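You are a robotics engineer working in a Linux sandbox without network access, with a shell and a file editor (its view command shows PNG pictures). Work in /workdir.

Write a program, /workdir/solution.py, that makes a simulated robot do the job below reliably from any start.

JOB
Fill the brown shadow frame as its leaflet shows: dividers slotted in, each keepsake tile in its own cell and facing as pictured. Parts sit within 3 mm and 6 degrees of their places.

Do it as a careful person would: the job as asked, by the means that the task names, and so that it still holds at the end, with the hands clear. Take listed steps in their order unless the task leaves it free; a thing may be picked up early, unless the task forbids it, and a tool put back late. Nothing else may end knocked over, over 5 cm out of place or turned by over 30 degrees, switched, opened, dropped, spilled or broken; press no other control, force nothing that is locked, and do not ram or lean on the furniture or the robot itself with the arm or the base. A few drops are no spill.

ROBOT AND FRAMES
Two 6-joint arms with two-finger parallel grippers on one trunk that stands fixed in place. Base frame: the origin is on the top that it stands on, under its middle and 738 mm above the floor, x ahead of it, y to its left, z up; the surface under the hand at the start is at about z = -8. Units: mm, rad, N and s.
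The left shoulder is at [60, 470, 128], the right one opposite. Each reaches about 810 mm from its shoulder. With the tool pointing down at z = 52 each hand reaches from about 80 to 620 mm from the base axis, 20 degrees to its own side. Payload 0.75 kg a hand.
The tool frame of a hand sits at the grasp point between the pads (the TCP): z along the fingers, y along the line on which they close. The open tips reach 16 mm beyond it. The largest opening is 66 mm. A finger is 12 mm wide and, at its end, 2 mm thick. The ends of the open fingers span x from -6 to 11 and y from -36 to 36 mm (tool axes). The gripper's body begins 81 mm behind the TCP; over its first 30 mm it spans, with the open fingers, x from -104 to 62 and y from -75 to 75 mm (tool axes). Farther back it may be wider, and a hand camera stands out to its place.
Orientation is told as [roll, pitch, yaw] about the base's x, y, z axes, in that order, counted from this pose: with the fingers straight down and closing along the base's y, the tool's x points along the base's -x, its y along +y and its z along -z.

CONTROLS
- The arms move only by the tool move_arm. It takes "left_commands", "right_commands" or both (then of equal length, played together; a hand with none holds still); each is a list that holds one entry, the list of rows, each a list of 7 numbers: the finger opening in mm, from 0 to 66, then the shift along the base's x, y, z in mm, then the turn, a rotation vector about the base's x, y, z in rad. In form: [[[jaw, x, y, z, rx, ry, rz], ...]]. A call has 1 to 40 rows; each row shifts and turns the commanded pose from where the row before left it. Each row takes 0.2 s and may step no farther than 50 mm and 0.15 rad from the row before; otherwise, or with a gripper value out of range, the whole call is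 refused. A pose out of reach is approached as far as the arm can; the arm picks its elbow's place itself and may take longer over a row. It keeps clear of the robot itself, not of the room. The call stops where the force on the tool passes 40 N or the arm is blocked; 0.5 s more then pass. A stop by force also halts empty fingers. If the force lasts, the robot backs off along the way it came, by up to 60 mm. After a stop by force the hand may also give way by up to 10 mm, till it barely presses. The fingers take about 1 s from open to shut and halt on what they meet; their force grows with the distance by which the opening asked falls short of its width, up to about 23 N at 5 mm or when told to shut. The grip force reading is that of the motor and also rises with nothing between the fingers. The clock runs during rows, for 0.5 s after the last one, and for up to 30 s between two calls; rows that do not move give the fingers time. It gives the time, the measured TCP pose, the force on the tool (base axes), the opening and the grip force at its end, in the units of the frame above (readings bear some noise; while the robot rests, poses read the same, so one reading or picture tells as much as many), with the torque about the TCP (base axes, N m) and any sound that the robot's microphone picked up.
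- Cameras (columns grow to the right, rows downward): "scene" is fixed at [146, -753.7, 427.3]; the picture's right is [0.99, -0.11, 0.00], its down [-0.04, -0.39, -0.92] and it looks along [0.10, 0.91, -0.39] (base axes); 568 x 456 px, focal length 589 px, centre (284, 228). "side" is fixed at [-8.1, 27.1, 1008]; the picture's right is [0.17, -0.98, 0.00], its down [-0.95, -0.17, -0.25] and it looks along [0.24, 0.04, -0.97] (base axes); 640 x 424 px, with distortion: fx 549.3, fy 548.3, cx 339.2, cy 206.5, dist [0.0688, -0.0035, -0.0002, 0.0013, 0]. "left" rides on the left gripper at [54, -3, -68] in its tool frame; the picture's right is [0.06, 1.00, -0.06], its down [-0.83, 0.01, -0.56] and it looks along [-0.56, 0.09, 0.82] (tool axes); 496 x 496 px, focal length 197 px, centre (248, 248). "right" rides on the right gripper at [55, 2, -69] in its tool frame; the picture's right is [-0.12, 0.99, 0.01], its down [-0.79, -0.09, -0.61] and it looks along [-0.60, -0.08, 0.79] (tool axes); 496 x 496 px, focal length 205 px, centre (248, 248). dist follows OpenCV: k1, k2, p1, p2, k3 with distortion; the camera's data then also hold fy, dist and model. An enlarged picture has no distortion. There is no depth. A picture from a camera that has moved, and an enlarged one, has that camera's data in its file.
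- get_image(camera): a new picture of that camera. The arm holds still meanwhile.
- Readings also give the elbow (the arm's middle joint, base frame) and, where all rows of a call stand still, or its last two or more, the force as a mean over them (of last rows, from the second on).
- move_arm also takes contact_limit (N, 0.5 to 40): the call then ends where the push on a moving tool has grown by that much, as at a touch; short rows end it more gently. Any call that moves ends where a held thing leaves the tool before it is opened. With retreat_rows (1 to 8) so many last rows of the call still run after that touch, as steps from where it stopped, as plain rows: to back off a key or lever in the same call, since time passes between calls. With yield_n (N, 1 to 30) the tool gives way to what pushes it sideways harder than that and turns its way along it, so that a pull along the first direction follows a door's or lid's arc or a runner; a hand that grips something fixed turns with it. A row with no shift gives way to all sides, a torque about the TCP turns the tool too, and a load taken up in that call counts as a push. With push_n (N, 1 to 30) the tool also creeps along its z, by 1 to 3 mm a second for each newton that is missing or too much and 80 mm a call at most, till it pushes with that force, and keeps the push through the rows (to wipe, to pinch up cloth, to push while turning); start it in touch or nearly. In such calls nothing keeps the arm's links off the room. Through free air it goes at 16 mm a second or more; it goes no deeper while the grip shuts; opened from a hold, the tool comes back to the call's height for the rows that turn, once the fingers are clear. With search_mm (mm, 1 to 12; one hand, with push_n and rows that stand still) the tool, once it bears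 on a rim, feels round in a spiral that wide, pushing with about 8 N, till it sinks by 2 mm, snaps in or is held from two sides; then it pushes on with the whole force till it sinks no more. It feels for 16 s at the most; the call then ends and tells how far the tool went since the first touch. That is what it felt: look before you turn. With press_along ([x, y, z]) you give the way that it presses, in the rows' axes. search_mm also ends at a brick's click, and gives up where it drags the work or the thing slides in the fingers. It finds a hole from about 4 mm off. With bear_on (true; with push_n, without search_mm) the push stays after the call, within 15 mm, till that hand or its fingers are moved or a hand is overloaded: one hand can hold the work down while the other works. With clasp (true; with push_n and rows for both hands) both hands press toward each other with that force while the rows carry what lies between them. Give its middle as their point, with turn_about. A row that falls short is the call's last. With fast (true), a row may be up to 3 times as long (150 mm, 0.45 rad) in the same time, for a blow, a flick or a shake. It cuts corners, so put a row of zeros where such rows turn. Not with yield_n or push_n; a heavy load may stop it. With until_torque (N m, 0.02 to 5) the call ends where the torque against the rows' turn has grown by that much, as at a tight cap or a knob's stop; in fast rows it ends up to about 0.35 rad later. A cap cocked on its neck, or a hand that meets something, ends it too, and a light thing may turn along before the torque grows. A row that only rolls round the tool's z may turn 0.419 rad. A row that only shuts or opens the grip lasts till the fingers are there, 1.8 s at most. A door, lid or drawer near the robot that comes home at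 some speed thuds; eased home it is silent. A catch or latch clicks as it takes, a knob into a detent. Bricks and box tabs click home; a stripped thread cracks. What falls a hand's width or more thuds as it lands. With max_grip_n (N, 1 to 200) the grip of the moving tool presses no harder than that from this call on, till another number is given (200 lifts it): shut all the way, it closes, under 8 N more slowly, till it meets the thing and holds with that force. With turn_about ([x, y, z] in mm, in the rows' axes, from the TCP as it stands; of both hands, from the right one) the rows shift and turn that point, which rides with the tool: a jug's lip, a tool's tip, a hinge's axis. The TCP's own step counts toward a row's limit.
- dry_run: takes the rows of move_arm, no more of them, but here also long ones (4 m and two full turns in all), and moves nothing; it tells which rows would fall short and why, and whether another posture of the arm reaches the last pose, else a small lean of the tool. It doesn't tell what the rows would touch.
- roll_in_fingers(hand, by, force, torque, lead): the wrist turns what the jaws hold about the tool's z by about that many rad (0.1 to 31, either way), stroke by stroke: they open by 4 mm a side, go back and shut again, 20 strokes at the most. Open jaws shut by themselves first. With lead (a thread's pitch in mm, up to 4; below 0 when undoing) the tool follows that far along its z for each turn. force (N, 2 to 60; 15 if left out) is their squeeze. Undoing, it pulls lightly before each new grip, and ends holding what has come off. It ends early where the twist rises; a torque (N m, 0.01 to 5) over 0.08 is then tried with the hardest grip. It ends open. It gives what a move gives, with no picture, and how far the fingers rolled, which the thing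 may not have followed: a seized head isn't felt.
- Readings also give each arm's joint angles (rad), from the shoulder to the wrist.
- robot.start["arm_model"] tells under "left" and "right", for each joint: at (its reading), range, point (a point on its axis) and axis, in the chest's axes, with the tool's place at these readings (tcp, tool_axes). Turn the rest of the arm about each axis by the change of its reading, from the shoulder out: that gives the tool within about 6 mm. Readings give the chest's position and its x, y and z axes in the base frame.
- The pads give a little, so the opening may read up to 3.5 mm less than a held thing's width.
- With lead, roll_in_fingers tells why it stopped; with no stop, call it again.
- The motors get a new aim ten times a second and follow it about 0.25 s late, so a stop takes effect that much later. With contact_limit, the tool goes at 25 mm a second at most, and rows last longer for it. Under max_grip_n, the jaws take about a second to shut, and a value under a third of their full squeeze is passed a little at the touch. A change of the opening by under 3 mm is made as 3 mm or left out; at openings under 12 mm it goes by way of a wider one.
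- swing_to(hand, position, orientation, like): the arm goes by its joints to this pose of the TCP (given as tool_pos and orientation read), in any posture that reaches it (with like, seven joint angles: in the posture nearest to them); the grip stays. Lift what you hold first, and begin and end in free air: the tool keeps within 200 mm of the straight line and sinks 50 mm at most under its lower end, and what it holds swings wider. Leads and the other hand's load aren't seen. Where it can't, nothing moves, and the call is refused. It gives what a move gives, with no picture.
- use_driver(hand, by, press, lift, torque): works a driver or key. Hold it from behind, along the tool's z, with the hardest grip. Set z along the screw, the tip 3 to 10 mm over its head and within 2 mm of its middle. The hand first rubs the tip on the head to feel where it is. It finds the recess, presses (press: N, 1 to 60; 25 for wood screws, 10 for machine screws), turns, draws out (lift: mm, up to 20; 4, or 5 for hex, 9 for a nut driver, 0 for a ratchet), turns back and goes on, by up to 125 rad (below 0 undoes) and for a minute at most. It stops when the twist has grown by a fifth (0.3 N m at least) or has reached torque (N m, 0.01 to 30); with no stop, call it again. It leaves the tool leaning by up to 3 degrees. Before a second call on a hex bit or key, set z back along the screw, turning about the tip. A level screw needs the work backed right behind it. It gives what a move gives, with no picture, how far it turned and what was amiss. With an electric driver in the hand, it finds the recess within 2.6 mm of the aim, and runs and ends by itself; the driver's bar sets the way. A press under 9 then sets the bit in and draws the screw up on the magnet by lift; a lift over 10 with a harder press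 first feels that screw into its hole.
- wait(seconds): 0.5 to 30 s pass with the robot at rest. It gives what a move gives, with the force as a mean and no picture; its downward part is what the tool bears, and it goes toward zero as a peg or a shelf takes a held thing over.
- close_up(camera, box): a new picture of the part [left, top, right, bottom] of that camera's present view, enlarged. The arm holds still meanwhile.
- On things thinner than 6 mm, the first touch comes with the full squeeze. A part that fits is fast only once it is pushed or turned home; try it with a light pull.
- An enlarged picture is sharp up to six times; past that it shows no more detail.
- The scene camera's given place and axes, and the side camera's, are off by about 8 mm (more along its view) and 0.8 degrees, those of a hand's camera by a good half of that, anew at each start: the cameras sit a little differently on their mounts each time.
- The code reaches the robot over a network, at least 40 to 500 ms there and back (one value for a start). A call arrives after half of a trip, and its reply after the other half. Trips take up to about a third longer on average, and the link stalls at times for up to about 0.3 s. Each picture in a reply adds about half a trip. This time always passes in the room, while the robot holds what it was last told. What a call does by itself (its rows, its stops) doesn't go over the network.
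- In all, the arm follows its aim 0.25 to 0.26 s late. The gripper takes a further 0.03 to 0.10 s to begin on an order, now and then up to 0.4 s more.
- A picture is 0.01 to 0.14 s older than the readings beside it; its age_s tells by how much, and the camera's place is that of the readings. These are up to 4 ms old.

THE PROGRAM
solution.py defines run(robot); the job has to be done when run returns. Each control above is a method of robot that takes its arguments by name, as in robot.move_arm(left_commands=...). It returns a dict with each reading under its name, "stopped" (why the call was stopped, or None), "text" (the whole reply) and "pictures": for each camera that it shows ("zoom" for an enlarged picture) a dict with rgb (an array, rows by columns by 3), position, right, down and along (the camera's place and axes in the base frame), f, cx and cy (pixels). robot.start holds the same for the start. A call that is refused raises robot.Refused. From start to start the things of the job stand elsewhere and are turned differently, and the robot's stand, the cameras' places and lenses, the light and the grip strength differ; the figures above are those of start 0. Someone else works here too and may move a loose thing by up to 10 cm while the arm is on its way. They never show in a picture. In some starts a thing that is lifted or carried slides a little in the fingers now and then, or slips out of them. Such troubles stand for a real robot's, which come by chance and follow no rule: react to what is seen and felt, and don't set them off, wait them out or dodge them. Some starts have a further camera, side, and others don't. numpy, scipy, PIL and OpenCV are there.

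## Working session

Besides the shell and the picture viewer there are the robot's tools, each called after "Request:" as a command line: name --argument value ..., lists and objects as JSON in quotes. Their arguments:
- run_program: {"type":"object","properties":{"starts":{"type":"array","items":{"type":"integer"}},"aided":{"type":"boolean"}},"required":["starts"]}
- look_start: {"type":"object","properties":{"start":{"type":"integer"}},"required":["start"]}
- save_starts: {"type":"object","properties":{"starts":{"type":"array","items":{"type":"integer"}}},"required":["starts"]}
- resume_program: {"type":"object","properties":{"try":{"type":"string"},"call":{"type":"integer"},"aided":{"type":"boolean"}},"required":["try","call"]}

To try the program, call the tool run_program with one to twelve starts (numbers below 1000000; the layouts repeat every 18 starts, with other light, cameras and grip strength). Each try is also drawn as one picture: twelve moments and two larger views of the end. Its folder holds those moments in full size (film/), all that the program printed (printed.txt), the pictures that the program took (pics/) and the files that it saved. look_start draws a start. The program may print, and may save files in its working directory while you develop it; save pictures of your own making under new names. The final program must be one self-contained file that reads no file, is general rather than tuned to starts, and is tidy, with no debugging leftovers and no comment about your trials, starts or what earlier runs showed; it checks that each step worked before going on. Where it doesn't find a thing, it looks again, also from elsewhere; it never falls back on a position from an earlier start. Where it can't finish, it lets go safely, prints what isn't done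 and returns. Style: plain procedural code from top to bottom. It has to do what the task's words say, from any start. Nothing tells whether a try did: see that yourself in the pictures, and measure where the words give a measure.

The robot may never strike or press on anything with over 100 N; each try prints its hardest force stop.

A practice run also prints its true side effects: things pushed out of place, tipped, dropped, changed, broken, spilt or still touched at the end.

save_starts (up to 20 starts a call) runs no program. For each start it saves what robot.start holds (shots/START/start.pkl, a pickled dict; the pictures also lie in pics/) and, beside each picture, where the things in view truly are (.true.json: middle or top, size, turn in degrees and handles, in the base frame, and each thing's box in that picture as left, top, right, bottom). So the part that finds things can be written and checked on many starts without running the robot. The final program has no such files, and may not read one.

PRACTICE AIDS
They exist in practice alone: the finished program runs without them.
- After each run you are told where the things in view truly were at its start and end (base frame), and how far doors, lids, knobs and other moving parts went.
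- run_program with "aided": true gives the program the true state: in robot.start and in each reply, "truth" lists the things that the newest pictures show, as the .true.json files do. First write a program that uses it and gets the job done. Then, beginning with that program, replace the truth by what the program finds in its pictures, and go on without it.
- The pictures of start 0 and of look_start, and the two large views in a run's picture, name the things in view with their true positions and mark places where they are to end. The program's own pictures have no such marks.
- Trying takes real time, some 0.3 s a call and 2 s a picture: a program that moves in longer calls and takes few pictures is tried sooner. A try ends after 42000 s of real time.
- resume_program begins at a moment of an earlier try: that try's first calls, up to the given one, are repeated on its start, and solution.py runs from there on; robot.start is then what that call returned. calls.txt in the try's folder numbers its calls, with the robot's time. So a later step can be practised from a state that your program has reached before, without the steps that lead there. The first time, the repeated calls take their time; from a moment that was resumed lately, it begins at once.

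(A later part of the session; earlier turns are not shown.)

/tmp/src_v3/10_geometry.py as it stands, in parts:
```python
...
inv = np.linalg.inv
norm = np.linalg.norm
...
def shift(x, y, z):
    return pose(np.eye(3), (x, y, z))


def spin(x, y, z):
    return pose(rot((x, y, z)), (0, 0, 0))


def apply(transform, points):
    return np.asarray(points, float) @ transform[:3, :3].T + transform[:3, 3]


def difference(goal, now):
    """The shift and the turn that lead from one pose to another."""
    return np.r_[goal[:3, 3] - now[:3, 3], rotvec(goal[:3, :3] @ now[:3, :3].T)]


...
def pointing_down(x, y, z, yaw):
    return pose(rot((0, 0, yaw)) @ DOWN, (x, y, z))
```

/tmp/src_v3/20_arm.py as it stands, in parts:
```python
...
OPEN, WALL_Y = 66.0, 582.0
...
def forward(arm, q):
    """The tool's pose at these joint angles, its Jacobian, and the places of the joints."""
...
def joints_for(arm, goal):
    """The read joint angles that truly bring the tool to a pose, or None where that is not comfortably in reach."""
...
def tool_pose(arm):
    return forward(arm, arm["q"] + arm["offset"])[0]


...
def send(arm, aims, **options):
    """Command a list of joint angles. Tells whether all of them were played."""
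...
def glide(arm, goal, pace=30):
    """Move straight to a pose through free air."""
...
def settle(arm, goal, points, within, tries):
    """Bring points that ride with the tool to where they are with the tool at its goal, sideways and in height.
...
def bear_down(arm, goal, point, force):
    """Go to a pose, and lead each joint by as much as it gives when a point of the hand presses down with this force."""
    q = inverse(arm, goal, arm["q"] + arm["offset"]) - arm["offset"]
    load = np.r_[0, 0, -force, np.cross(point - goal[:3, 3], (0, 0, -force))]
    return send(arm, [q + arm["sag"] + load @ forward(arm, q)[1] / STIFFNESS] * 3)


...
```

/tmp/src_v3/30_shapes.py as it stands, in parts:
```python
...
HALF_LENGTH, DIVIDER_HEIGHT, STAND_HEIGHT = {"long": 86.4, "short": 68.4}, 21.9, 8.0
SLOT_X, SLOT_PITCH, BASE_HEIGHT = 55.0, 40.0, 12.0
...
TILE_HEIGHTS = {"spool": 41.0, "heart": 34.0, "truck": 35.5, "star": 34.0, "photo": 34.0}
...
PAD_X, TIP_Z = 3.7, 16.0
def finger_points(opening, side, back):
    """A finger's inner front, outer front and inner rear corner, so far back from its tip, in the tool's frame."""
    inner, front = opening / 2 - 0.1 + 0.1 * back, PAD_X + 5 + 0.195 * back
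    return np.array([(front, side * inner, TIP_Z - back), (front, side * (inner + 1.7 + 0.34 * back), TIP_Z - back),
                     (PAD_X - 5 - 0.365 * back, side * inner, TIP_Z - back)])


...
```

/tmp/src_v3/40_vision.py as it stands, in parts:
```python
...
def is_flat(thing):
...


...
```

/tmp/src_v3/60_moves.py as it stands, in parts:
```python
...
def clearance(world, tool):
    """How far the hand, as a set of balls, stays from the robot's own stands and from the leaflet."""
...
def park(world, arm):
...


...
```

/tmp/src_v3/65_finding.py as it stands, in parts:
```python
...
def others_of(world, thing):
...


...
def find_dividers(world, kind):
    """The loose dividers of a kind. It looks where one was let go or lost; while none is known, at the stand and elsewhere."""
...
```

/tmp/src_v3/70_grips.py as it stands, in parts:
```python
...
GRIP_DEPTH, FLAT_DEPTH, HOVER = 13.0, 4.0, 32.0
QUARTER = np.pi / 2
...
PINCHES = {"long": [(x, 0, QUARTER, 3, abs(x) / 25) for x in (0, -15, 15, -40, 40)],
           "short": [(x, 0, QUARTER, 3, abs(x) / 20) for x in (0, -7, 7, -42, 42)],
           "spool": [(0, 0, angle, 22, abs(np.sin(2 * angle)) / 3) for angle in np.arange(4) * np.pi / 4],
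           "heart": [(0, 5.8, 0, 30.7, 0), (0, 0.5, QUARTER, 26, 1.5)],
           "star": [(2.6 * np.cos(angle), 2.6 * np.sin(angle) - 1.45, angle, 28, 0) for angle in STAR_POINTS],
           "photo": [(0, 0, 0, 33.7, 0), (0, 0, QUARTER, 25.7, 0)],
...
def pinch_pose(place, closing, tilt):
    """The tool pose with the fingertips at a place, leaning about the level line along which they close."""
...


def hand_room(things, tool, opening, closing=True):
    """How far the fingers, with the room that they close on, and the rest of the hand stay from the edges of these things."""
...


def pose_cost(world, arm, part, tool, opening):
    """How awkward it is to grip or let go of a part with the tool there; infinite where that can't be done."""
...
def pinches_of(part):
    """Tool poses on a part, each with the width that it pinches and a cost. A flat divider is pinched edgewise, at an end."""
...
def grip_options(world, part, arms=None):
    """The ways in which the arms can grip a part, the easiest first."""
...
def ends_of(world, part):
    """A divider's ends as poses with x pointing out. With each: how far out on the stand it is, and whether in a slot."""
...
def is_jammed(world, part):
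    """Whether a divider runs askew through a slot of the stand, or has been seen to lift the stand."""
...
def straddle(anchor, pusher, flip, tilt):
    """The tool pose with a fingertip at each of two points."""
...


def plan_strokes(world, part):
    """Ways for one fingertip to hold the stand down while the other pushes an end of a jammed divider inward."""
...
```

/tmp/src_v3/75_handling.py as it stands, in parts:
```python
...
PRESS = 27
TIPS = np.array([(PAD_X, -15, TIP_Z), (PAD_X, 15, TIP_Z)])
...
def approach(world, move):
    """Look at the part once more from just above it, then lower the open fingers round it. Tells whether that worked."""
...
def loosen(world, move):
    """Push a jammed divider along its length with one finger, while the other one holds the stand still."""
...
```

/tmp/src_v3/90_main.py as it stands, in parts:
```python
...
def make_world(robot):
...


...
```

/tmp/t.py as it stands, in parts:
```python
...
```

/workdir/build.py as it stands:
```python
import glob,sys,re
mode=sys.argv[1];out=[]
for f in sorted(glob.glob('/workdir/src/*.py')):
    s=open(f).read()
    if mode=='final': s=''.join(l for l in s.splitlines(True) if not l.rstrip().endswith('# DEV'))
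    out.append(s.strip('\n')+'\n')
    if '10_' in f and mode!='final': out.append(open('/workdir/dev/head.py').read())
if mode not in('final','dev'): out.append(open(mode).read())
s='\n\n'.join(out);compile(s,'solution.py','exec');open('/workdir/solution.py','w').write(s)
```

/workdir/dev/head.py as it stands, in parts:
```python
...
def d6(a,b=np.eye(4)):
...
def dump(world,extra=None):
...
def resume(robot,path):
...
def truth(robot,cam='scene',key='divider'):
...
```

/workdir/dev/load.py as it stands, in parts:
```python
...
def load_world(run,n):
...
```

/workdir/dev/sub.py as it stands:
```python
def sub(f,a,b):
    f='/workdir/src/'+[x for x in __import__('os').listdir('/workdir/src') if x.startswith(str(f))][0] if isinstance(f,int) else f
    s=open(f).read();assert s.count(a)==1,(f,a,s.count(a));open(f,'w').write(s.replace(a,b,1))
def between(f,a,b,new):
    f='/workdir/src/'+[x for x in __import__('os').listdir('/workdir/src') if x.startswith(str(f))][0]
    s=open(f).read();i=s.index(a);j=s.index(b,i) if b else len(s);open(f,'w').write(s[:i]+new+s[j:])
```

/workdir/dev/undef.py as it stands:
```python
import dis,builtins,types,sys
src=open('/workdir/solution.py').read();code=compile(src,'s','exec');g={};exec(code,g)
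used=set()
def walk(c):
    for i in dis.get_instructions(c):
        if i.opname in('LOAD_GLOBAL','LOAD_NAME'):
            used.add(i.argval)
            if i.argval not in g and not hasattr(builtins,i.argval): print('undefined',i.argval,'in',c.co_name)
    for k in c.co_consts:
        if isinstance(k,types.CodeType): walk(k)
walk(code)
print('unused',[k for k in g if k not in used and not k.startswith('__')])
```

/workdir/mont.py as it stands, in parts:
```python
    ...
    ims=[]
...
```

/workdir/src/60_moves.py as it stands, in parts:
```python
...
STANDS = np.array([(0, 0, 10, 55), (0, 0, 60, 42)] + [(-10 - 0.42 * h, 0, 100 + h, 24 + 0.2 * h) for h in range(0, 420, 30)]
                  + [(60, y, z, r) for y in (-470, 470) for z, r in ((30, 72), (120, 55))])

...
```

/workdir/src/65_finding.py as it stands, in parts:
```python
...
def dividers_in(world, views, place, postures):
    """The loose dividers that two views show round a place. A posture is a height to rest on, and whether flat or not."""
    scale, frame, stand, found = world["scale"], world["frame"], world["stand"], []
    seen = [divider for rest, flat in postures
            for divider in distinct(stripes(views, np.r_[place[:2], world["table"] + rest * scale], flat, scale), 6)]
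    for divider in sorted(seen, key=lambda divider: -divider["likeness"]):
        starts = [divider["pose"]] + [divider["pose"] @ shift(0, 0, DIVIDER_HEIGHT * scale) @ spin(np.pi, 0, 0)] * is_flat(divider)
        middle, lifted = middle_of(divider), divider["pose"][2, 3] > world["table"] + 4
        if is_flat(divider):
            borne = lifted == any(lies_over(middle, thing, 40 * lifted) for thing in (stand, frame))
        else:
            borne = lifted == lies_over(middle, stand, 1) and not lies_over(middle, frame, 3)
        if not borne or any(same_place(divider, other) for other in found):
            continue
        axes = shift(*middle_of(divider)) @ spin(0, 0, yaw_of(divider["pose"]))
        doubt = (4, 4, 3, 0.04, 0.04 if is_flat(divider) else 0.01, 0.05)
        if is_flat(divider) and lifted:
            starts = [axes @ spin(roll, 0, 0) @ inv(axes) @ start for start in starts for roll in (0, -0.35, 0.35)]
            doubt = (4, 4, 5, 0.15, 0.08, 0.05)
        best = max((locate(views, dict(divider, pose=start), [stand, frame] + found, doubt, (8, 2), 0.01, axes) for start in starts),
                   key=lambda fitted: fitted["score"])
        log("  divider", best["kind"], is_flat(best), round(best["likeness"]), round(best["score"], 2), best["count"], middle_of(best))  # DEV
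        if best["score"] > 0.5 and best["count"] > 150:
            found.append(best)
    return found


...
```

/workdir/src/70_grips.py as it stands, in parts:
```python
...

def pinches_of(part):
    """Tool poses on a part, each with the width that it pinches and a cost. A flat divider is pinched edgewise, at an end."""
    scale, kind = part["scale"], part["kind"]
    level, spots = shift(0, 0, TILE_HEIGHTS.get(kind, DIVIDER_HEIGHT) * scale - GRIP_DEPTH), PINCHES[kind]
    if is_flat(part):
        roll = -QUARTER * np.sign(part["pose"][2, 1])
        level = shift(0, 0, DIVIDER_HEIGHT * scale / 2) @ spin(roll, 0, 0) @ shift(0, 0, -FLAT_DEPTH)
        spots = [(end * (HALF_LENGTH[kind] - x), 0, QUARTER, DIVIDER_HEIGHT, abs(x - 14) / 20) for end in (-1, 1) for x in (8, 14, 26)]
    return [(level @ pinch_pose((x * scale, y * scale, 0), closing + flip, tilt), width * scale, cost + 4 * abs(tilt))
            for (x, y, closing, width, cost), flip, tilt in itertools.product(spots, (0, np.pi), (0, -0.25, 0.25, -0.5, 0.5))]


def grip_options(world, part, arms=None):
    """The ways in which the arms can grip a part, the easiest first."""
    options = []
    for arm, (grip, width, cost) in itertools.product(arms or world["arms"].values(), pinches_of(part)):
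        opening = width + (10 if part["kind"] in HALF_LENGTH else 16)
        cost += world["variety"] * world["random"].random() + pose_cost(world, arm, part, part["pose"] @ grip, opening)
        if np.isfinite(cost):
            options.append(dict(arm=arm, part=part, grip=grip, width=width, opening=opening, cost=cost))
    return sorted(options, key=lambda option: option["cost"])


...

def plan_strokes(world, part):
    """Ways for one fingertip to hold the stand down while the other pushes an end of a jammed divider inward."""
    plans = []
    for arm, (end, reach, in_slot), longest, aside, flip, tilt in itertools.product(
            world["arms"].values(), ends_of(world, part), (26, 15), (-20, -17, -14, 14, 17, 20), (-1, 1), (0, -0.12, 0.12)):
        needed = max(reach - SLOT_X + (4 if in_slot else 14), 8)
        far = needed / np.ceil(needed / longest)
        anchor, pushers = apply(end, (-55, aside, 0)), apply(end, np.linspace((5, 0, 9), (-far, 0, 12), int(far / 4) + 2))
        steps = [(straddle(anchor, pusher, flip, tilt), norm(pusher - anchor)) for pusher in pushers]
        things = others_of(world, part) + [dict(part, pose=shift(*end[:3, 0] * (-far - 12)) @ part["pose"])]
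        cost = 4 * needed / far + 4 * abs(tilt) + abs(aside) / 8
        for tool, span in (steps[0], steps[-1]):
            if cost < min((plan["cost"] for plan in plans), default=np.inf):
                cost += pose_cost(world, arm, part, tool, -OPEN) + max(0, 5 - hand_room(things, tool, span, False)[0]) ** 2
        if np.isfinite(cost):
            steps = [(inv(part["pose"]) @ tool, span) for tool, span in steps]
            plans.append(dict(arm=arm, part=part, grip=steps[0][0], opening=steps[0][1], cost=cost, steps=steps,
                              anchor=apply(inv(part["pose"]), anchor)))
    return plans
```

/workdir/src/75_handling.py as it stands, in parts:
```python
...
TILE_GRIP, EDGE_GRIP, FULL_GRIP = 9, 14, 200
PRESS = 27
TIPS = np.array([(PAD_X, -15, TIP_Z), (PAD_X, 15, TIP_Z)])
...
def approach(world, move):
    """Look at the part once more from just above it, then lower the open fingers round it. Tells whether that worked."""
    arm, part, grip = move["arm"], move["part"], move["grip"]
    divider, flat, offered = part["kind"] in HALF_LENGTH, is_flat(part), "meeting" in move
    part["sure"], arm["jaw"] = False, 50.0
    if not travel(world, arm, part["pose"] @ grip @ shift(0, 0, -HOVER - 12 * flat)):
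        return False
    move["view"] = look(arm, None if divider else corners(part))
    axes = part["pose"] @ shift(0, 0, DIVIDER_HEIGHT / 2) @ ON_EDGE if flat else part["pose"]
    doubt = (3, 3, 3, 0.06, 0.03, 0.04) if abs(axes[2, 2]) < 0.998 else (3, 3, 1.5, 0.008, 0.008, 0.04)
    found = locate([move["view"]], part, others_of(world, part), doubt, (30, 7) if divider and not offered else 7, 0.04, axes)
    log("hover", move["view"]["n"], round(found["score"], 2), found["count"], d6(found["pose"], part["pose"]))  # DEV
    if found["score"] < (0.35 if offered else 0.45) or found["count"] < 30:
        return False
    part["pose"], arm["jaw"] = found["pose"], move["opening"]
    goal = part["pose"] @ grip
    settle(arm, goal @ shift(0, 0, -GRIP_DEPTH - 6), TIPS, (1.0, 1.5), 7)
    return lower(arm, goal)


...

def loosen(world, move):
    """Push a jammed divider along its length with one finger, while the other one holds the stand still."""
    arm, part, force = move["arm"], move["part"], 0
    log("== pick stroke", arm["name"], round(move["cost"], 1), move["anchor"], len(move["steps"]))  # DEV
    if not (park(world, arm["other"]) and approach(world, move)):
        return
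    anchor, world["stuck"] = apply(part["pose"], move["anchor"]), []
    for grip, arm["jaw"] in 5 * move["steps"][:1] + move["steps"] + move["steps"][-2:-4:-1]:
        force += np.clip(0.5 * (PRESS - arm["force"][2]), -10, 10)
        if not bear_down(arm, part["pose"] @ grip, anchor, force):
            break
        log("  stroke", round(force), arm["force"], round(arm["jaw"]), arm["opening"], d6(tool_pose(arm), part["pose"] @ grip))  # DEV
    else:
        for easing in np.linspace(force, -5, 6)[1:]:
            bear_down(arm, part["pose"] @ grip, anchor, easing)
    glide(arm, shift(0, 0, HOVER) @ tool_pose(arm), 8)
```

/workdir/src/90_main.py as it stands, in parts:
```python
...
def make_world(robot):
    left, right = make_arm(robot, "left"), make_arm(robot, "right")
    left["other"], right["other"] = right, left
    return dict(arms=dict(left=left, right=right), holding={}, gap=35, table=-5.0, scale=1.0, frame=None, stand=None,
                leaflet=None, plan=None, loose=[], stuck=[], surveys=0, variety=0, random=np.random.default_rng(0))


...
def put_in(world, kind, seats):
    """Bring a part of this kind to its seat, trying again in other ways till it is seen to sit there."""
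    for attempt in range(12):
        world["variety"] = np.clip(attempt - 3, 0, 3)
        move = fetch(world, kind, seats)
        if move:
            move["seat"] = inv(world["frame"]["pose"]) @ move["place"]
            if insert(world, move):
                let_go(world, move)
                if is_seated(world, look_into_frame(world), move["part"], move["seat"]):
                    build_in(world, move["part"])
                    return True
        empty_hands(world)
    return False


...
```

```bash
cd /workdir && cat > /tmp/a.py <<'E'
exec(open('/workdir/dev/load.py').read())
w,(kind,seats,parts)=load_world('runs/033_start12',47)
p=parts[0]
for o in grip_options(w,p)[:12]:
    t=p['pose']@o['grip'];print(o['arm']['name'],round(o['cost'],1),t[:3,3],np.degrees(joints_for(o['arm'],t)).round(),round(clearance(w,t)),round(norm(t[:2,3]-(60,470))))
a=w['arms']['left'];print(a['range'],a['points'])
E
python3 /tmp/a.py; sed -n 83,88p runs/033_start12/log.txt; sed -n 224,250p runs/033_start12/calls.txt
```

```text
left 0.3 [133.61 353.56  17.61] [ 39.  -7. 149.  15.  61. 109.] 40 138
left 0.5 [134.48 359.32  17.62] [ 38.  -8. 149.  14.  61. 108.] 36 133
left 0.8 [133.37 352.01  17.61] [ 40.  -7. 149.  15.  61. -70.] 41 139
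left 1.2 [133.29 350.24  17.98] [ 27. -10. 153.  26.  59. -87.] 34 140
left 1.2 [133.57 357.46  16.35] [ 25. -10. 154.  25.  59.  91.] 27 134
left 1.5 [134.16 356.01  17.99] [ 26. -10. 154.  25.  59. -88.] 29 136
left 1.5 [134.44 363.22  16.35] [ 23. -10. 154.  24.  59.  90.] 23 130
left 1.8 [131.82 345.93  16.33] [ 29.  -9. 153.  27.  58.  93.] 36 143
left 2.7 [133.63 354.29  17.44] [  12.   -8.  158.   35.   60. -108.] 17 137
left 2.9 [131.89 342.77  17.43] [  16.   -8.  157.   38.   58. -106.] 22 146
left 3.1 [131.55 338.72  17.97] [ 31.  -9. 153.  27.  58. -85.] 40 150
left 3.3 [133.06 360.95  14.27] [  9.  -8. 158.  34.  59.  71.] 12 131
[[-3.05  3.05]
 [-1.82  1.22]
 [ 0.03  3.11]
 [-3.05  3.05]
 [-1.83  2.2 ]
 [-3.05  3.05]] [[ 60.  470.1  80.1]
 [ 60.  470.1 128.1]
 [157.9 380.3 403.6]
 [305.3 245.2 403.7]
 [379.  177.6 403.7]
 [377.3 179.2 298.9]]
== pick long left 0.3 [ 74.01 -12.    10.63  90.     0.     0.  ]
hover 48 0.99 151 [ 0.07  0.49  1.   -0.02  0.18  0.37]
  pressing [1.2 0.3 1.5] [ 4.86 -0.53  9.99]
  pressing [ 0.4  0.  -2. ] [ 7.14 -1.01 18.67]
shut 0.0 21.3 [ -0.03   1.78 -19.91  -0.    -0.01   0.01]
relocate stand 49 0.7282972931861877 0.9154334038054969 [-0.14 -0.06  0.16  0.05 -0.06 -0.05]
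224 383.1 s close_up
225 404.9 s dry_run
226 408.9 s move_arm
227 408.9 s dry_run
228 410.7 s move_arm
229 410.7 s close_up
230 413.9 s move_arm
231 416.6 s move_arm
232 419.2 s move_arm
233 420.4 s move_arm
234 423.1 s move_arm
235 424.5 s move_arm
236 426.2 s move_arm
237 426.3 s dry_run
238 428.5 s move_arm
239 430.1 s move_arm
240 430.1 s dry_run
241 434.1 s move_arm
242 434.2 s close_up
243 435.0 s dry_run
244 437.2 s move_arm
245 437.2 s close_up
246 437.4 s dry_run
247 439.9 s move_arm
248 440.0 s close_up
249 460.2 s dry_run
250 464.2 s move_arm
```

```bash
cd /workdir && cat > dev/t_dry.py <<'E'
def run(robot):
    world=make_world(robot);rng=np.random.default_rng(1);out=[]
    while len(out)<700:
        arm=world['arms'][rng.choice(['left','right'])];s=arm['side']
        if len(out)%2: b=rng.uniform(-2,0);r=rng.uniform(110,210);p=(60+r*np.cos(b),s*(470+r*np.sin(b)))
        else: b=rng.uniform(-.6,1.9);r=rng.uniform(70,190);p=(r*np.cos(b),s*r*np.sin(b))
        g=pointing_down(*p,rng.uniform(8,70),rng.uniform(-3.1,3.1))@spin(rng.uniform(-.2,.2),rng.uniform(-.4,.4),0)
        if joints_for(arm,g) is None or not 0<clearance(world,g)<75: continue
        up=shift(0,0,200)@g
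        if len(out)%2==0: up=shift(100,s*100,0)@up
        if joints_for(arm,up) is None: continue
        q0,q1=arm['q'],joints_for(arm,up);P=[forward(arm,q)[0] for q in np.linspace(q0,q1,4)]+[g]
        rows=[[40]+difference(b,a).tolist() for a,b in zip(P,P[1:])]
        t=robot.dry_run(**{arm['name']+'_commands':[rows]})['text']
        out.append((arm['name'],g,joints_for(arm,g),t))
    pickle.dump(out,open('dry.pkl','wb'))
E
python3 build.py dev/t_dry.py
```

```text
(no output)
```

Request:
resume_program --try "034_start12" --call 1

```text
start 12: the program ran to its end; ended at 45 s after 702 calls; force stops 0; side effects: none; picture: runs/035_start12/film.png
truly, at the start (base frame, mm): shadow frame middle [334.0, 45.0, 6.0], turned -80.0 degrees; long divider middle [111.0, 236.0, 11.0], turned -86.0 degrees; short divider middle [183.0, 237.0, 11.0], turned -94.0 degrees; long divider middle [144.0, 237.0, 11.0], turned -80.0 degrees; short divider middle [221.0, 243.0, 11.0], turned 100.0 degrees; toy truck tile middle [408.0, -264.0, 10.0], turned 118.0 degrees; thread spool tile middle [171.0, -303.0, 13.0], turned 135.0 degrees; heart tile middle [309.0, -116.0, 9.0], turned 53.0 degrees; star tile middle [317.0, -333.0, 9.0], turned 106.0 degrees; photo block tile middle [107.0, 57.0, 9.0], turned -82.0 degrees; frame leaflet middle [535.0, 55.0, 118.0], turned -78.0 degrees; divider stand middle [164.0, 233.0, 0.0], turned -80.0 degrees; pink album page middle [352.0, -524.0, 12.0], turned -115.0 degrees
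truly, at the end (base frame, mm): shadow frame middle [334.0, 45.0, 6.0], turned -80.0 degrees; long divider middle [111.0, 236.0, 11.0], turned -86.0 degrees; short divider middle [183.0, 237.0, 11.0], turned -94.0 degrees; long divider middle [144.0, 237.0, 11.0], turned -80.0 degrees; short divider middle [221.0, 243.0, 11.0], turned 100.0 degrees; toy truck tile middle [408.0, -264.0, 10.0], turned 118.0 degrees; thread spool tile middle [171.0, -303.0, 13.0], turned 135.0 degrees; heart tile middle [309.0, -116.0, 9.0], turned 53.0 degrees; star tile middle [317.0, -333.0, 9.0], turned 106.0 degrees; photo block tile middle [107.0, 57.0, 9.0], turned -82.0 degrees; frame leaflet middle [535.0, 55.0, 118.0], turned -78.0 degrees; divider stand middle [164.0, 233.0, 0.0], turned -80.0 degrees; pink album page middle [352.0, -524.0, 12.0], turned -115.0 degrees
```

```bash
cd /workdir && cat > /tmp/a.py <<'E'
exec(open('/workdir/dev/load.py').read())
D=pickle.load(open('runs/035_start12/dry.pkl','rb'))
for name,S in (('centre',D[::2]),('base',D[1::2])):
    c=np.array([clearance({},d[1]) for d in S]);bad=np.array(['row 4' in d[3] and 'body' in d[3] for d in S]);oth=np.array(['fall short' in d[3] for d in S])&~bad
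    print(name,oth.sum(),[(k,int(bad[(c>=k)&(c<k+10)].sum()),int(((c>=k)&(c<k+10)).sum())) for k in range(0,80,10)])
S=D[1::2];bad=np.array(['row 4' in d[3] and 'body' in d[3] for d in S])
P=np.array([d[1][:3,3]*(1,1 if d[0]=='left' else -1,1) for d in S])
im=np.full((800,800,3),255,np.uint8)
for p,b,d in zip(P,bad,S):
    c=(int((p[0]+20)*2.6),int((p[1]-230)*2.6));cv2.circle(im,c,int(2+p[2]/12),(0,0,255) if b else (0,160,0),-1)
    x=d[1][:2,0]*(1,1 if d[0]=='left' else -1);cv2.line(im,c,(int(c[0]+16*x[0]),int(c[1]+16*x[1])),(0,0,0))
cv2.circle(im,(208,624),5,0,-1);cv2.imwrite('v/m.png',im)
E
python3 /tmp/a.py
```

```text
centre 0 [(0, 6, 58), (10, 1, 56), (20, 0, 54), (30, 0, 47), (40, 0, 40), (50, 0, 33), (60, 0, 45), (70, 0, 17)]
base 0 [(0, 36, 43), (10, 40, 49), (20, 38, 45), (30, 31, 58), (40, 10, 54), (50, 2, 41), (60, 1, 48), (70, 0, 12)]
```

View /workdir/v/m.png

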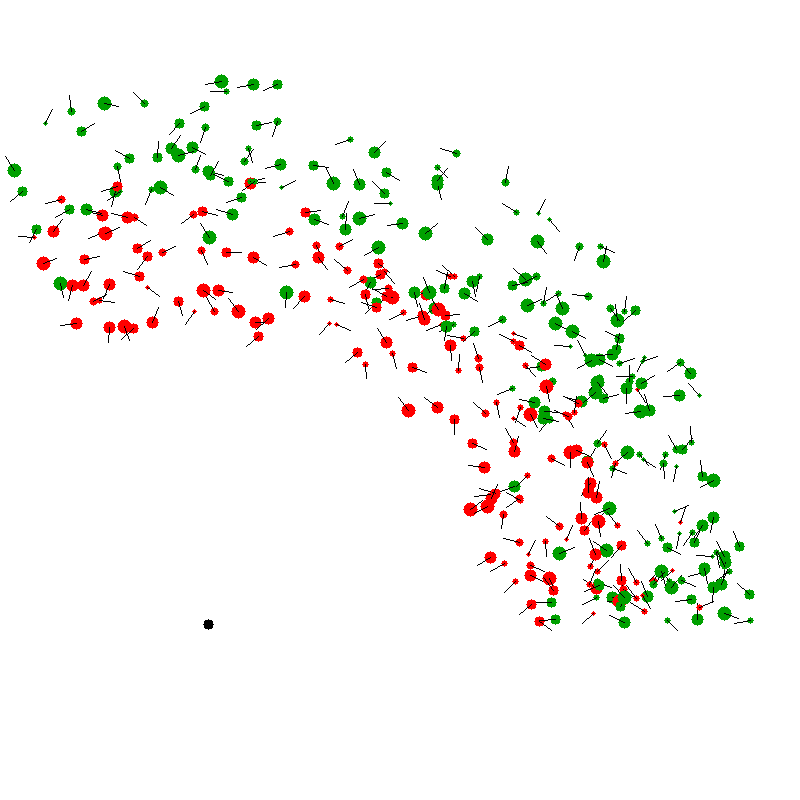

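```bash
cd /workdir && cat > /tmp/e.py <<'E'
exec(open('/workdir/dev/sub.py').read())
sub(60,"((30, 72), (120, 55))","((30, 100), (120, 83))")
between(70,"def pinches_of","def grip_options",'''def pinches_of(part):
    """Tool poses on a part, each with the width that it pinches and a cost. A flat divider is pinched by its edges."""
    scale, kind = part["scale"], part["kind"]
    level, spots = shift(0, 0, TILE_HEIGHTS.get(kind, DIVIDER_HEIGHT) * scale - GRIP_DEPTH), PINCHES[kind]
    if is_flat(part):
        roll = np.arctan2(-part["pose"][2, 1], part["pose"][2, 2])
        half, width = DIVIDER_HEIGHT * scale / 2, DIVIDER_HEIGHT * abs(np.sin(roll)) + 3 * abs(np.cos(roll))
        level = shift(0, 0, half) @ spin(roll, 0, 0) @ shift(0, 0, -FLAT_DEPTH - half * abs(np.cos(roll)))
        spots = [(end * (HALF_LENGTH[kind] - x), 0, QUARTER, width, abs(x - 14) / 25) for end in (-1, 1) for x in range(6, 62, 8)
                 if HALF_LENGTH[kind] - x > 25]
    return [(level @ pinch_pose((x * scale, y * scale, 0), closing + flip, tilt), width * scale, cost + 4 * abs(tilt))
            for (x, y, closing, width, cost), flip, tilt in itertools.product(spots, (0, np.pi), (0, -0.25, 0.25, -0.5, 0.5))]


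''')
sub(70,'''"""The ways in which the arms can grip a part, the easiest first."""''','''"""The ways in which the arms can grip a part, the easiest first. Grips like those already tried count as harder."""''')
sub(70,'''        opening = width + (10 if part["kind"] in HALF_LENGTH else 16)
        cost += world["variety"] * world["random"].random() + pose_cost(world, arm, part, part["pose"] @ grip, opening)
''','''        tool, opening = part["pose"] @ grip, width + (10 if part["kind"] in HALF_LENGTH else 16)
        cost += pose_cost(world, arm, part, tool, opening)
        cost += sum(1.5 * np.exp(-norm(difference(tool, tried) / np.repeat((40, 3), 3))) for tried in world["tried"])
''')
sub(75,'''    part["sure"], arm["jaw"] = False, 50.0
''','''    part["sure"], arm["jaw"] = False, 50.0
    world["tried"].append(part["pose"] @ grip)
''')
sub(75,'''    settle(arm, goal @ shift(0, 0, -GRIP_DEPTH - 6), TIPS, (1.0, 1.5), 7)
''','''    upward = np.array([0, 0, 1]) if flat else part["pose"][:3, 2]
    settle(arm, shift(*upward * (GRIP_DEPTH + 6)) @ goal, TIPS, (1.0, 1.5), 7)
''')
sub(90,"stuck=[], surveys=0, variety=0, random=np.random.default_rng(0))","stuck=[], tried=[], surveys=0)")
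sub(90,'''    for attempt in range(12):
        world["variety"] = np.clip(attempt - 3, 0, 3)
''','''    world["tried"] = []
    for _ in range(12):
''')
sub(65,'''                   key=lambda fitted: fitted["score"])
        log("  divider"''','''                   key=lambda fitted: fitted["score"] ** 3 * fitted["count"])
        log("  divider"''')
between(75,"def loosen",None,'''def loosen(world, move):
    """Push a jammed divider along its length with one finger, while the other one holds the stand still."""
    arm, part, force = move["arm"], move["part"], 0
    log("== pick stroke", arm["name"], round(move["cost"], 1), move["anchor"], len(move["steps"]))  # DEV
    if not (park(world, arm["other"]) and approach(world, move)):
        return
    anchor, world["stuck"] = apply(part["pose"], move["anchor"]), []
    for number, (grip, arm["jaw"]) in enumerate(5 * move["steps"][:1] + move["steps"]):
        force += np.clip(0.5 * (PRESS - arm["force"][2]), -1, 10) - 3 * (number == 6)
        if not bear_down(arm, part["pose"] @ grip, anchor, force):
            break
        log("  stroke", round(force), arm["force"], round(arm["jaw"]), arm["opening"], d6(tool_pose(arm), part["pose"] @ grip), TR(arm))  # DEV
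    send(arm, list(np.linspace(arm["aim"], arm["q"] + arm["sag"], 6)))
    log("  eased", arm["force"], d6(tool_pose(arm), part["pose"] @ grip), TR(arm))  # DEV
    arm["jaw"] += 4
    glide(arm, shift(0, 0, HOVER) @ tool_pose(arm), 6)
    log("  up", TR(arm))  # DEV
''')
E
python3 /tmp/e.py; cat >> dev/head.py <<'E'
def TR(arm): return ''
E
cat > dev/t_w5.py <<'E'
def TR(arm):
    T=truth(arm['robot']);st=[t for t in T if t[0][0]=='d']
    if not st: return '?'
    st=st[0];S=inv(shift(*st[1])@spin(0,0,np.radians(st[2])))
    return f"{st[1][:2]} {st[2]} "+' '.join(f"{t[0][0]}{apply(S,t[1])[0]:.0f}"+('F' if t[3]>20 else '') for t in T if t is not st)
def log(*a):
    if a[0].startswith(('  stroke','  eased','  up','== pick','STOP')): print(*a)
def run(robot):
    world,(kind,seats,parts)=resume(robot,WORLD)
    world['tried']=[]
    for k in range(ROUNDS):
        jammed=[p for p in parts if is_jammed(world,p)]
        print([[(round(e[1]),e[2]) for e in ends_of(world,p)] for p in parts],len(jammed))
        if not jammed: break
        loosen(world,min([s for p in jammed for s in plan_strokes(world,p)],key=lambda s:s['cost']))
        parts=find_dividers(world,kind)
E
(cat dev/t_w5.py; echo "WORLD='/workdir/runs/033_start12/worlds/039.pkl';ROUNDS=3") > /tmp/t.py; python3 build.py /tmp/t.py; python3 dev/undef.py
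```

```text
unused ['STAT', 'load_view', 'save', 'run']
```

Request:
resume_program --try "033_start12" --call 150 --aided true

```text
start 12: the program ran to its end; ended at 367 s after 86 calls; force stops 0; side effects: none; picture: runs/036_start12/film.png
truly, at the start (base frame, mm): shadow frame middle [334.0, 45.0, 6.0], turned -80.0 degrees; long divider middle [111.0, 236.0, 11.0], turned -86.0 degrees; short divider middle [183.0, 237.0, 11.0], turned -94.0 degrees; long divider middle [144.0, 237.0, 11.0], turned -80.0 degrees; short divider middle [221.0, 243.0, 11.0], turned 100.0 degrees; toy truck tile middle [408.0, -264.0, 10.0], turned 118.0 degrees; thread spool tile middle [171.0, -303.0, 13.0], turned 135.0 degrees; heart tile middle [309.0, -116.0, 9.0], turned 53.0 degrees; star tile middle [317.0, -333.0, 9.0], turned 106.0 degrees; photo block tile middle [107.0, 57.0, 9.0], turned -82.0 degrees; frame leaflet middle [535.0, 55.0, 118.0], turned -78.0 degrees; divider stand middle [164.0, 233.0, 0.0], turned -80.0 degrees; pink album page middle [352.0, -524.0, 12.0], turned -115.0 degrees
truly, at the end (base frame, mm): shadow frame middle [334.0, 44.0, 6.0], turned -80.0 degrees; long divider middle [127.0, 279.0, 6.0], turned -91.0 degrees; short divider middle [190.0, 245.0, 11.0], turned -98.0 degrees; long divider middle [356.0, 48.0, 8.0], turned -80.0 degrees; short divider middle [229.0, 250.0, 11.0], turned 96.0 degrees; toy truck tile middle [408.0, -264.0, 10.0], turned 118.0 degrees; thread spool tile middle [171.0, -303.0, 13.0], turned 135.0 degrees; heart tile middle [309.0, -116.0, 9.0], turned 53.0 degrees; star tile middle [317.0, -333.0, 9.0], turned 106.0 degrees; photo block tile middle [107.0,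 57.0, 9.0], turned -82.0 degrees; divider stand middle [170.0, 245.0, 0.0], turned -84.0 degrees; pink album page middle [352.0, -524.0, 12.0], turned -115.0 degrees; title cover middle [431.0, -562.0, 11.0], turned -115.0 degrees; back cover middle [292.0, -649.0, 28.0], turned -115.0 degrees; page rest middle [402.0, -625.0, 1.0], turned -115.0 degrees; yellow album page middle [511.0, -600.0, 12.0], turned -115.0 degrees
 0.26 -0.58 -0.21 -0.18 -0.09] [164.0, 233.0] -80.0 l-11 s0 l216 s0
  stroke 23 [-0.7  0.9 24.6] 62 61.3 [ 0.79  0.16 -0.56 -0.09 -0.17 -0.09] [164.0, 233.0] -80.0 l-11 s0 l216 s0
  stroke 24 [-1.3  2.1 26.6] 62 61.5 [ 0.77  0.06 -0.55 -0.09 -0.23 -0.08] [164.0, 233.0] -80.0 l-11 s0 l216 s0
  stroke 24 [-0.7  0.5 25.5] 62 61.3 [ 0.69  0.17 -0.58 -0.09 -0.23 -0.08] [164.0, 233.0] -80.0 l-11 s0 l216 s0
  stroke 22 [ 0.8  1.  25.5] 58 58.6 [ 0.36 -0.59 -0.55 -0.22 -0.27 -0.42] [164.0, 233.0] -80.0 l-11 s0 l216 s0
  stroke 23 [-0.8 -4.1 20.2] 53 55.9 [ 0.2  -3.36 -0.3  -0.24 -0.47 -0.36] [164.0, 233.0] -80.0 l-13 s0 l216 s0
  stroke 26 [ 0.6 -6.5 20.6] 49 50.6 [ 0.3  -3.86 -0.38  0.15 -0.44 -0.24] [165.0, 235.0] -81.0 l-15 s1 l215 s0
  stroke 30 [-1.1 -6.  23.8] 45 46.2 [ 0.31 -4.85 -0.03  0.2  -0.39 -0.14] [165.0, 236.0] -82.0 l-17 s1 l213 s-1
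  stroke 31 [-1.5 -6.3 27.1] 40 42.0 [ 0.34 -3.69 -0.18 -0.08 -0.46  0.23] [167.0, 239.0] -83.0 l-19 s1 l213 s0
  stroke 31 [-1.2 -6.6 25.4] 36 37.8 [ 0.04 -3.7   0.05  0.01 -0.24  0.49] [167.0, 240.0] -83.0 l-23 s1 l214 s1
  eased [ 0.1 -0.9  2.5] [ 0.16 -3.15 -0.97  0.02 -0.26  0.43] [168.0, 240.0] -84.0 l-24 s-0 l211 s-1
  up [168.0, 241.0] -84.0 l-24 s1 l212 s0
[[(111, np.False_), (61, np.True_)]] 1
== pick stroke left 6.6 [-28.91 -14.     0.  ] 4
  stroke 10 [-1.5 -0.3  5.1] 62 61.5 [ 0.92  1.5   0.51 -0.03 -0.25  0.13] [169.0, 242.0] -84.0 l-24 s1 l212 s0
  stroke 20 [ 0.8 -0.7 13.3] 62 61.7 [ 0.99  1.52  0.83  0.15 -0.36  0.15] [169.0, 242.0] -84.0 l-24 s1 l212 s0
  stroke 27 [-0.2 -0.3 20.5] 62 61.3 [ 1.    1.64  0.9   0.02 -0.34  0.26] [169.0, 242.0] -84.0 l-24 s1 l212 s0
  stroke 30 [-1.5 -1.4 27. ] 62 61.3 [ 0.99  1.66  1.    0.02 -0.34  0.26] [169.0, 242.0] -84.0 l-24 s1 l212 s0
  stroke 30 [-0.2  0.2 27.5] 62 61.3 [ 0.99  1.66  1.    0.02 -0.34  0.26] [169.0, 242.0] -84.0 l-24 s1 l212 s0
  stroke 30 [ 0.5 -0.5 27.3] 62 61.3 [ 0.96  1.56  1.02  0.02 -0.34  0.26] [169.0, 242.0] -84.0 l-24 s1 l212 s0
  stroke 27 [-0.1 -2.4 20. ] 58 57.3 [ 1.43  1.2   1.3  -0.4  -0.42  0.44] [169.0, 242.0] -84.0 l-26 s1 l212 s0
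  stroke 30 [-1.7 -5.1 19.1] 53 52.1 [ 1.27  1.44  0.93 -0.32 -0.28  0.33] [169.0, 242.0] -84.0 l-32 s1 l212 s0
  stroke 34 [ 0.4 -1.8 28.6] 49 46.8 [ 1.53  1.68  1.05 -0.59 -0.38  0.36] [169.0, 242.0] -84.0 l-39 s1 l212 s0
  eased [ 1.  -0.8  1.7] [ 1.61  1.97  0.15 -0.36 -0.42  0.38] [169.0, 243.0] -84.0 l-38F s1 l213 s0
  up [170.0, 245.0] -84.0 l-38F s2 l215 s1
[[(126, np.False_), (46, np.True_)]] 0
```

```bash
cd /workdir && cat > /tmp/a.py <<'E'
exec(open('/workdir/dev/load.py').read())
# divider along x at y=0, z 0..22; anchor on +y
for flip,tilt in ((1,-.35),(1,-.2),(1,0),(1,.2),(1,.35),(-1,-.35),(-1,-.2),(-1,0),(-1,.2),(-1,.35)):
  o=[]
  for P in ((100,0,9),(75,1.5,9.5),(62,2,10)):
    A=np.array([45,10,0.]);P=np.array(P,float);T=straddle(A,P,flip,tilt);span=norm(P-A)
    def inside(pts,side):
        l=apply(inv(T),pts);x,y,back=l[:,0]-PAD_X,side*l[:,1]-span/2,TIP_Z-l[:,2]
        return x,y,back
    # contact: largest end x such that the end edge is inside the pusher face
    zs=np.linspace(0,22,45);best=None
    for e in np.arange(110,40,-.1):
        x,y,back=inside(np.c_[np.full(45,e),0*zs,zs],flip)
        hit=(back>0)&(y>0.1*back)&(x<5+.195*back+3)&(x>-5-.365*back-3)
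        if hit.any(): k=np.flatnonzero(hit)[0];best=(e,zs[k],min(5+.195*back[k]-x[k],x[k]+5+.365*back[k]))
    pts=np.vstack([finger_points(span,-flip,b) for b in np.arange(0,40,.5)]);pts=apply(T,pts);low=pts[pts[:,2]<22];blk=pts[pts[:,2]<8]
    o.append(f"end {best[0]:.1f} z{best[1]:.0f} edge {best[2]:.1f} | gap {low[:,1].min()-1.5:.1f} overlap {8.8-blk[:,1].min():.1f} zmin {pts[:,2].min():.1f} lean {np.degrees(np.arccos(-T[2,2])):.0f}")
  print(flip,tilt,' || '.join(o))
E
python3 /tmp/a.py
```

```text
1 -0.35 end 99.2 z21 edge 4.8 | gap 3.9 overlap 3.4 zmin -1.9 lean 22 || end 71.9 z22 edge 2.6 | gap 4.1 overlap 3.2 zmin -2.1 lean 26 || end 55.4 z22 edge 0.1 | gap 4.6 overlap 2.7 zmin -2.3 lean 34
1 -0.2 end 99.2 z22 edge 6.9 | gap 1.5 overlap 4.3 zmin -1.2 lean 15 || end 72.0 z22 edge 4.6 | gap 2.9 overlap 3.8 zmin -1.4 lean 20 || end 55.5 z22 edge 2.2 | gap 4.2 overlap 3.1 zmin -1.6 lean 30
1 0 end 99.3 z20 edge 7.4 | gap -3.5 overlap 6.2 zmin -0.3 lean 9 || end 72.0 z22 edge 7.4 | gap -2.1 overlap 5.7 zmin -0.5 lean 17 || end 55.7 z22 edge 5.2 | gap 1.5 overlap 4.2 zmin -0.8 lean 28
1 0.2 end 99.2 z22 edge 5.0 | gap -9.5 overlap 8.7 zmin -1.0 lean 15 || end 72.1 z22 edge 7.2 | gap -8.1 overlap 8.2 zmin -0.9 lean 20 || end 55.7 z22 edge 8.1 | gap -4.7 overlap 6.7 zmin -0.8 lean 30
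1 0.35 end 99.2 z21 edge 3.2 | gap -15.2 overlap 11.1 zmin -1.7 lean 22 || end 72.0 z22 edge 5.2 | gap -13.8 overlap 10.6 zmin -1.6 lean 26 || end 55.8 z22 edge 7.4 | gap -10.6 overlap 9.3 zmin -1.5 lean 34
-1 -0.35 end 99.2 z21 edge 5.2 | gap -9.5 overlap 8.7 zmin -1.9 lean 22 || end 72.0 z22 edge 7.4 | gap -8.1 overlap 8.2 zmin -2.1 lean 26 || end 55.8 z22 edge 7.9 | gap -4.6 overlap 6.9 zmin -2.3 lean 34
-1 -0.2 end 99.2 z22 edge 7.2 | gap -4.8 overlap 6.9 zmin -1.2 lean 15 || end 72.1 z22 edge 7.8 | gap -3.4 overlap 6.4 zmin -1.4 lean 20 || end 55.7 z22 edge 5.8 | gap 0.2 overlap 4.9 zmin -1.6 lean 30
-1 0 end 99.3 z20 edge 7.1 | gap 0.3 overlap 4.9 zmin -0.3 lean 9 || end 72.0 z22 edge 5.2 | gap 1.7 overlap 4.3 zmin -0.5 lean 17 || end 55.7 z22 edge 3.0 | gap 3.9 overlap 3.4 zmin -0.8 lean 28
-1 0.2 end 99.2 z22 edge 4.8 | gap 3.7 overlap 3.6 zmin -1.0 lean 15 || end 72.0 z22 edge 2.6 | gap 3.8 overlap 3.5 zmin -0.9 lean 20 || end 55.5 z22 edge 0.2 | gap 4.2 overlap 3.1 zmin -0.8 lean 30
-1 0.35 end 99.2 z21 edge 2.9 | gap 3.9 overlap 3.4 zmin -1.7 lean 22 || end 71.9 z22 edge 0.7 | gap 4.1 overlap 3.2 zmin -1.6 lean 26 || end 55.4 z22 edge -1.7 | gap 4.6 overlap 2.7 zmin -1.5 lean 34
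```

```bash
cd /workdir && cat > /tmp/e.py <<'E'
exec(open('/workdir/dev/sub.py').read())
between(70,"def plan_strokes",None,'''def plan_strokes(world, part):
    """Ways for one fingertip to brace on a block of the stand while the other pushes a jammed divider's end into the slot."""
    plans, neighbours = [], [thing for thing in others_of(world, part) if thing is not world["stand"]]
    for arm, (end, reach, in_slot), side, flip in itertools.product(world["arms"].values(), ends_of(world, part), (-1, 1), (-1, 1)):
        brace = max((SLOT_X - 10 - reach) * part["scale"], -57)
        anchor, pushers = apply(end, (brace, 9.3 * side, 1)), apply(end, np.linspace((5, 0, 9), (brace + 16.5, 0, 11), 9))
        steps = [(straddle(anchor, pusher, flip, -0.085 - 0.215 * flip * side), norm(pusher - anchor)) for pusher in pushers]
        cost = 50 * (not in_slot) + sum(pose_cost(world, arm, part, tool, -OPEN)
                                        + max(0, 6 - hand_room(neighbours, tool, span, False)[0]) ** 2 for tool, span in steps[::8])
        if np.isfinite(cost) and reach > SLOT_X:
            steps = [(inv(part["pose"]) @ tool, span) for tool, span in steps]
            plans.append(dict(arm=arm, part=part, grip=steps[0][0], opening=steps[0][1], cost=cost, steps=steps,
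                              anchor=apply(inv(part["pose"]), anchor)))
    return plans
''')
sub(75,"PRESS = 27","PRESS = 20")
sub(75,"force += np.clip(0.5 * (PRESS - arm[\"force\"][2]), -1, 10) - 3 * (number == 6)","force += 0.4 * (PRESS - arm[\"force\"][2])")
sub(75,"for number, (grip, arm[\"jaw\"]) in enumerate(5 * move[\"steps\"][:1] + move[\"steps\"]):","for grip, arm[\"jaw\"] in 3 * move[\"steps\"][:1] + move[\"steps\"]:")
E
python3 /tmp/e.py; sed -i 's/def log(\*a):/def log(*a):\n    a=[np.round(x,1) if isinstance(x,np.ndarray) else x for x in a]/' dev/t_w5.py
(cat dev/t_w5.py; echo "WORLD='/workdir/runs/033_start12/worlds/039.pkl';ROUNDS=3") > /tmp/t.py; python3 build.py /tmp/t.py; python3 dev/undef.py
```

```text
unused ['STAT', 'load_view', 'save', 'run']
```

Request:
resume_program --try "033_start12" --call 150 --aided true

```text
start 12: the program ran to its end; ended at 394 s after 100 calls; force stops 0; side effects: none; picture: runs/037_start12/film.png
truly, at the start (base frame, mm): shadow frame middle [334.0, 45.0, 6.0], turned -80.0 degrees; long divider middle [111.0, 236.0, 11.0], turned -86.0 degrees; short divider middle [183.0, 237.0, 11.0], turned -94.0 degrees; long divider middle [144.0, 237.0, 11.0], turned -80.0 degrees; short divider middle [221.0, 243.0, 11.0], turned 100.0 degrees; toy truck tile middle [408.0, -264.0, 10.0], turned 118.0 degrees; thread spool tile middle [171.0, -303.0, 13.0], turned 135.0 degrees; heart tile middle [309.0, -116.0, 9.0], turned 53.0 degrees; star tile middle [317.0, -333.0, 9.0], turned 106.0 degrees; photo block tile middle [107.0, 57.0, 9.0], turned -82.0 degrees; frame leaflet middle [535.0, 55.0, 118.0], turned -78.0 degrees; divider stand middle [164.0, 233.0, 0.0], turned -80.0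 degrees; pink album page middle [352.0, -524.0, 12.0], turned -115.0 degrees
truly, at the end (base frame, mm): shadow frame middle [334.0, 44.0, 6.0], turned -80.0 degrees; long divider middle [95.0, 266.0, 11.0], turned -91.0 degrees; short divider middle [165.0, 242.0, 11.0], turned -98.0 degrees; long divider middle [356.0, 48.0, 8.0], turned -80.0 degrees; short divider middle [204.0, 245.0, 11.0], turned 95.0 degrees; toy truck tile middle [408.0, -264.0, 10.0], turned 118.0 degrees; thread spool tile middle [171.0, -303.0, 13.0], turned 135.0 degrees; heart tile middle [309.0, -116.0, 9.0], turned 53.0 degrees; star tile middle [317.0, -333.0, 9.0], turned 106.0 degrees; photo block tile middle [107.0, 57.0, 9.0], turned -82.0 degrees; divider stand middle [147.0, 240.0, 0.0], turned -85.0 degrees; pink album page middle [352.0, -524.0, 12.0], turned -115.0 degrees; title cover middle [431.0, -562.0, 11.0], turned -115.0 degrees; back cover middle [292.0, -649.0, 28.0], turned -115.0 degrees; page rest middle [402.0, -625.0, 1.0], turned -115.0 degrees; yellow album page middle [511.0, -600.0, 12.0], turned -115.0 degrees
-1.1 -0.5  0.6 -0.3  0.3] [164.0, 233.0] -80.0 l-11 s-1 l216 s0
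  stroke 20 [ 0.3 -2.2 18.9] 32 33.8 [-1.2  0.1 -0.5  0.6 -0.6  0.4] [163.0, 233.0] -80.0 l-12 s-0 l216 s0
  stroke 20 [ 1.5 -3.4 15.2] 30 31.5 [-1.5  1.1 -0.2  0.6 -1.   0.6] [163.0, 234.0] -80.0 l-13 s-1 l217 s-1
  stroke 22 [ 1.4 -4.4 17.1] 28 30.0 [-1.2  0.3 -0.5  0.7 -0.9  0.5] [161.0, 237.0] -79.0 l-13 s-0 l223 s0
  stroke 23 [ 2.6 -4.4 19.4] 26 28.1 [-1.1  0.6 -0.6  0.8 -1.5  0.4] [161.0, 237.0] -79.0 l-16 s-0 l223 s-1
  stroke 24 [ 3.  -3.9 18.6] 25 26.9 [-1.4 -0.3 -1.1  0.9 -1.5  0.3] [160.0, 239.0] -78.0 l-18 s0 l228 s0
  stroke 24 [ 2.2 -1.4 21.7] 23 24.6 [-1.5 -1.  -1.1  1.1 -1.8  0.1] [160.0, 239.0] -78.0 l-21 s0 l228 s0
  stroke 23 [ 3.9 -0.5 23. ] 21 24.4 [-1.4 -0.4 -1.2  1.3 -2.4 -0.1] [160.0, 239.0] -78.0 l-22 s0 l228 s0
  eased [-0.7 -1.5 -0.8] [-7.9 -3.2 -4.4  2.2 -4.9  1. ] [154.0, 235.0] -81.0 l-23 s0 l216 s0
  up [152.0, 237.0] -83.0 l-22 s0 l212 s0
[[(110, np.False_), (62, np.True_)]] 1
== pick stroke left 1.4 [-67.1   9.3   1. ] 9
  stroke 8 [ 0.2 -0.6  0.9] 25 24.6 [-0.4 -4.  -0.   0.7 -0.2  0.4] [151.0, 239.0] -84.0 l-23 s-0 l211 s0
  stroke 15 [-0.7 -2.1  8. ] 25 24.1 [ 0.5 -5.3  0.2  1.1  0.   0.5] [151.0, 240.0] -84.0 l-23 s0 l212 s-1
  stroke 20 [-1.3 -0.2 15. ] 25 24.1 [ 0.5 -5.4  0.4  0.9  0.2  0.4] [151.0, 240.0] -84.0 l-23 s-1 l212 s-1
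  stroke 22 [-0.8 -1.  13.7] 25 23.9 [ 0.6 -5.5  0.4  1.1  0.1  0.4] [151.0, 240.0] -84.0 l-23 s-1 l212 s-1
  stroke 25 [-1.2 -0.3 20.7] 24 24.1 [ 0.7 -5.2  0.4  1.3  0.   0.6] [151.0, 240.0] -84.0 l-24 s-1 l212 s-1
  stroke 24 [-0.6 -1.9 18.8] 24 24.1 [ 0.6 -5.   0.4  1.5 -0.1  0.6] [151.0, 240.0] -84.0 l-24 s-1 l212 s-1
  stroke 25 [ 0.4 -0.9 19.6] 24 24.4 [ 0.8 -4.8  0.2  1.2 -0.1  0.5] [151.0, 240.0] -84.0 l-24 s-1 l212 s-1
  stroke 25 [ 0.7 -0.2 21. ] 23 24.1 [ 1.1 -4.5 -0.2  1.2 -0.5  0.3] [151.0, 240.0] -84.0 l-25 s-1 l212 s-1
  stroke 25 [ 0.9 -0.2 18.9] 23 23.9 [ 1.3 -4.4 -0.1  1.3 -0.8  0.1] [151.0, 240.0] -84.0 l-26 s-1 l212 s-1
  stroke 25 [ 1.2  1.1 21.3] 22 23.7 [ 1.3 -4.1 -0.1  1.6 -0.8  0.2] [151.0, 240.0] -84.0 l-26 s0 l212 s-1
  stroke 25 [ 0.5  0.3 21.7] 22 20.6 [ 1.4 -5.1  0.   1.8 -0.8  0.1] [151.0, 240.0] -84.0 l-29 s0 l212 s-1
  stroke 24 [ 1.6  2.5 22. ] 21 20.2 [ 1.4 -5.  -0.   1.5 -1.  -0.2] [151.0, 240.0] -84.0 l-30 s-0 l212 s0
  eased [-0.4 -0.9  0.2] [-2.3 -5.5 -1.7  1.9 -2.3  0.6] [148.0, 239.0] -84.0 l-31 s0 l212 s0
  up [147.0, 240.0] -85.0 l-30 s-0 l209 s-0
[[(118, np.False_), (54, np.True_)]] 0
```

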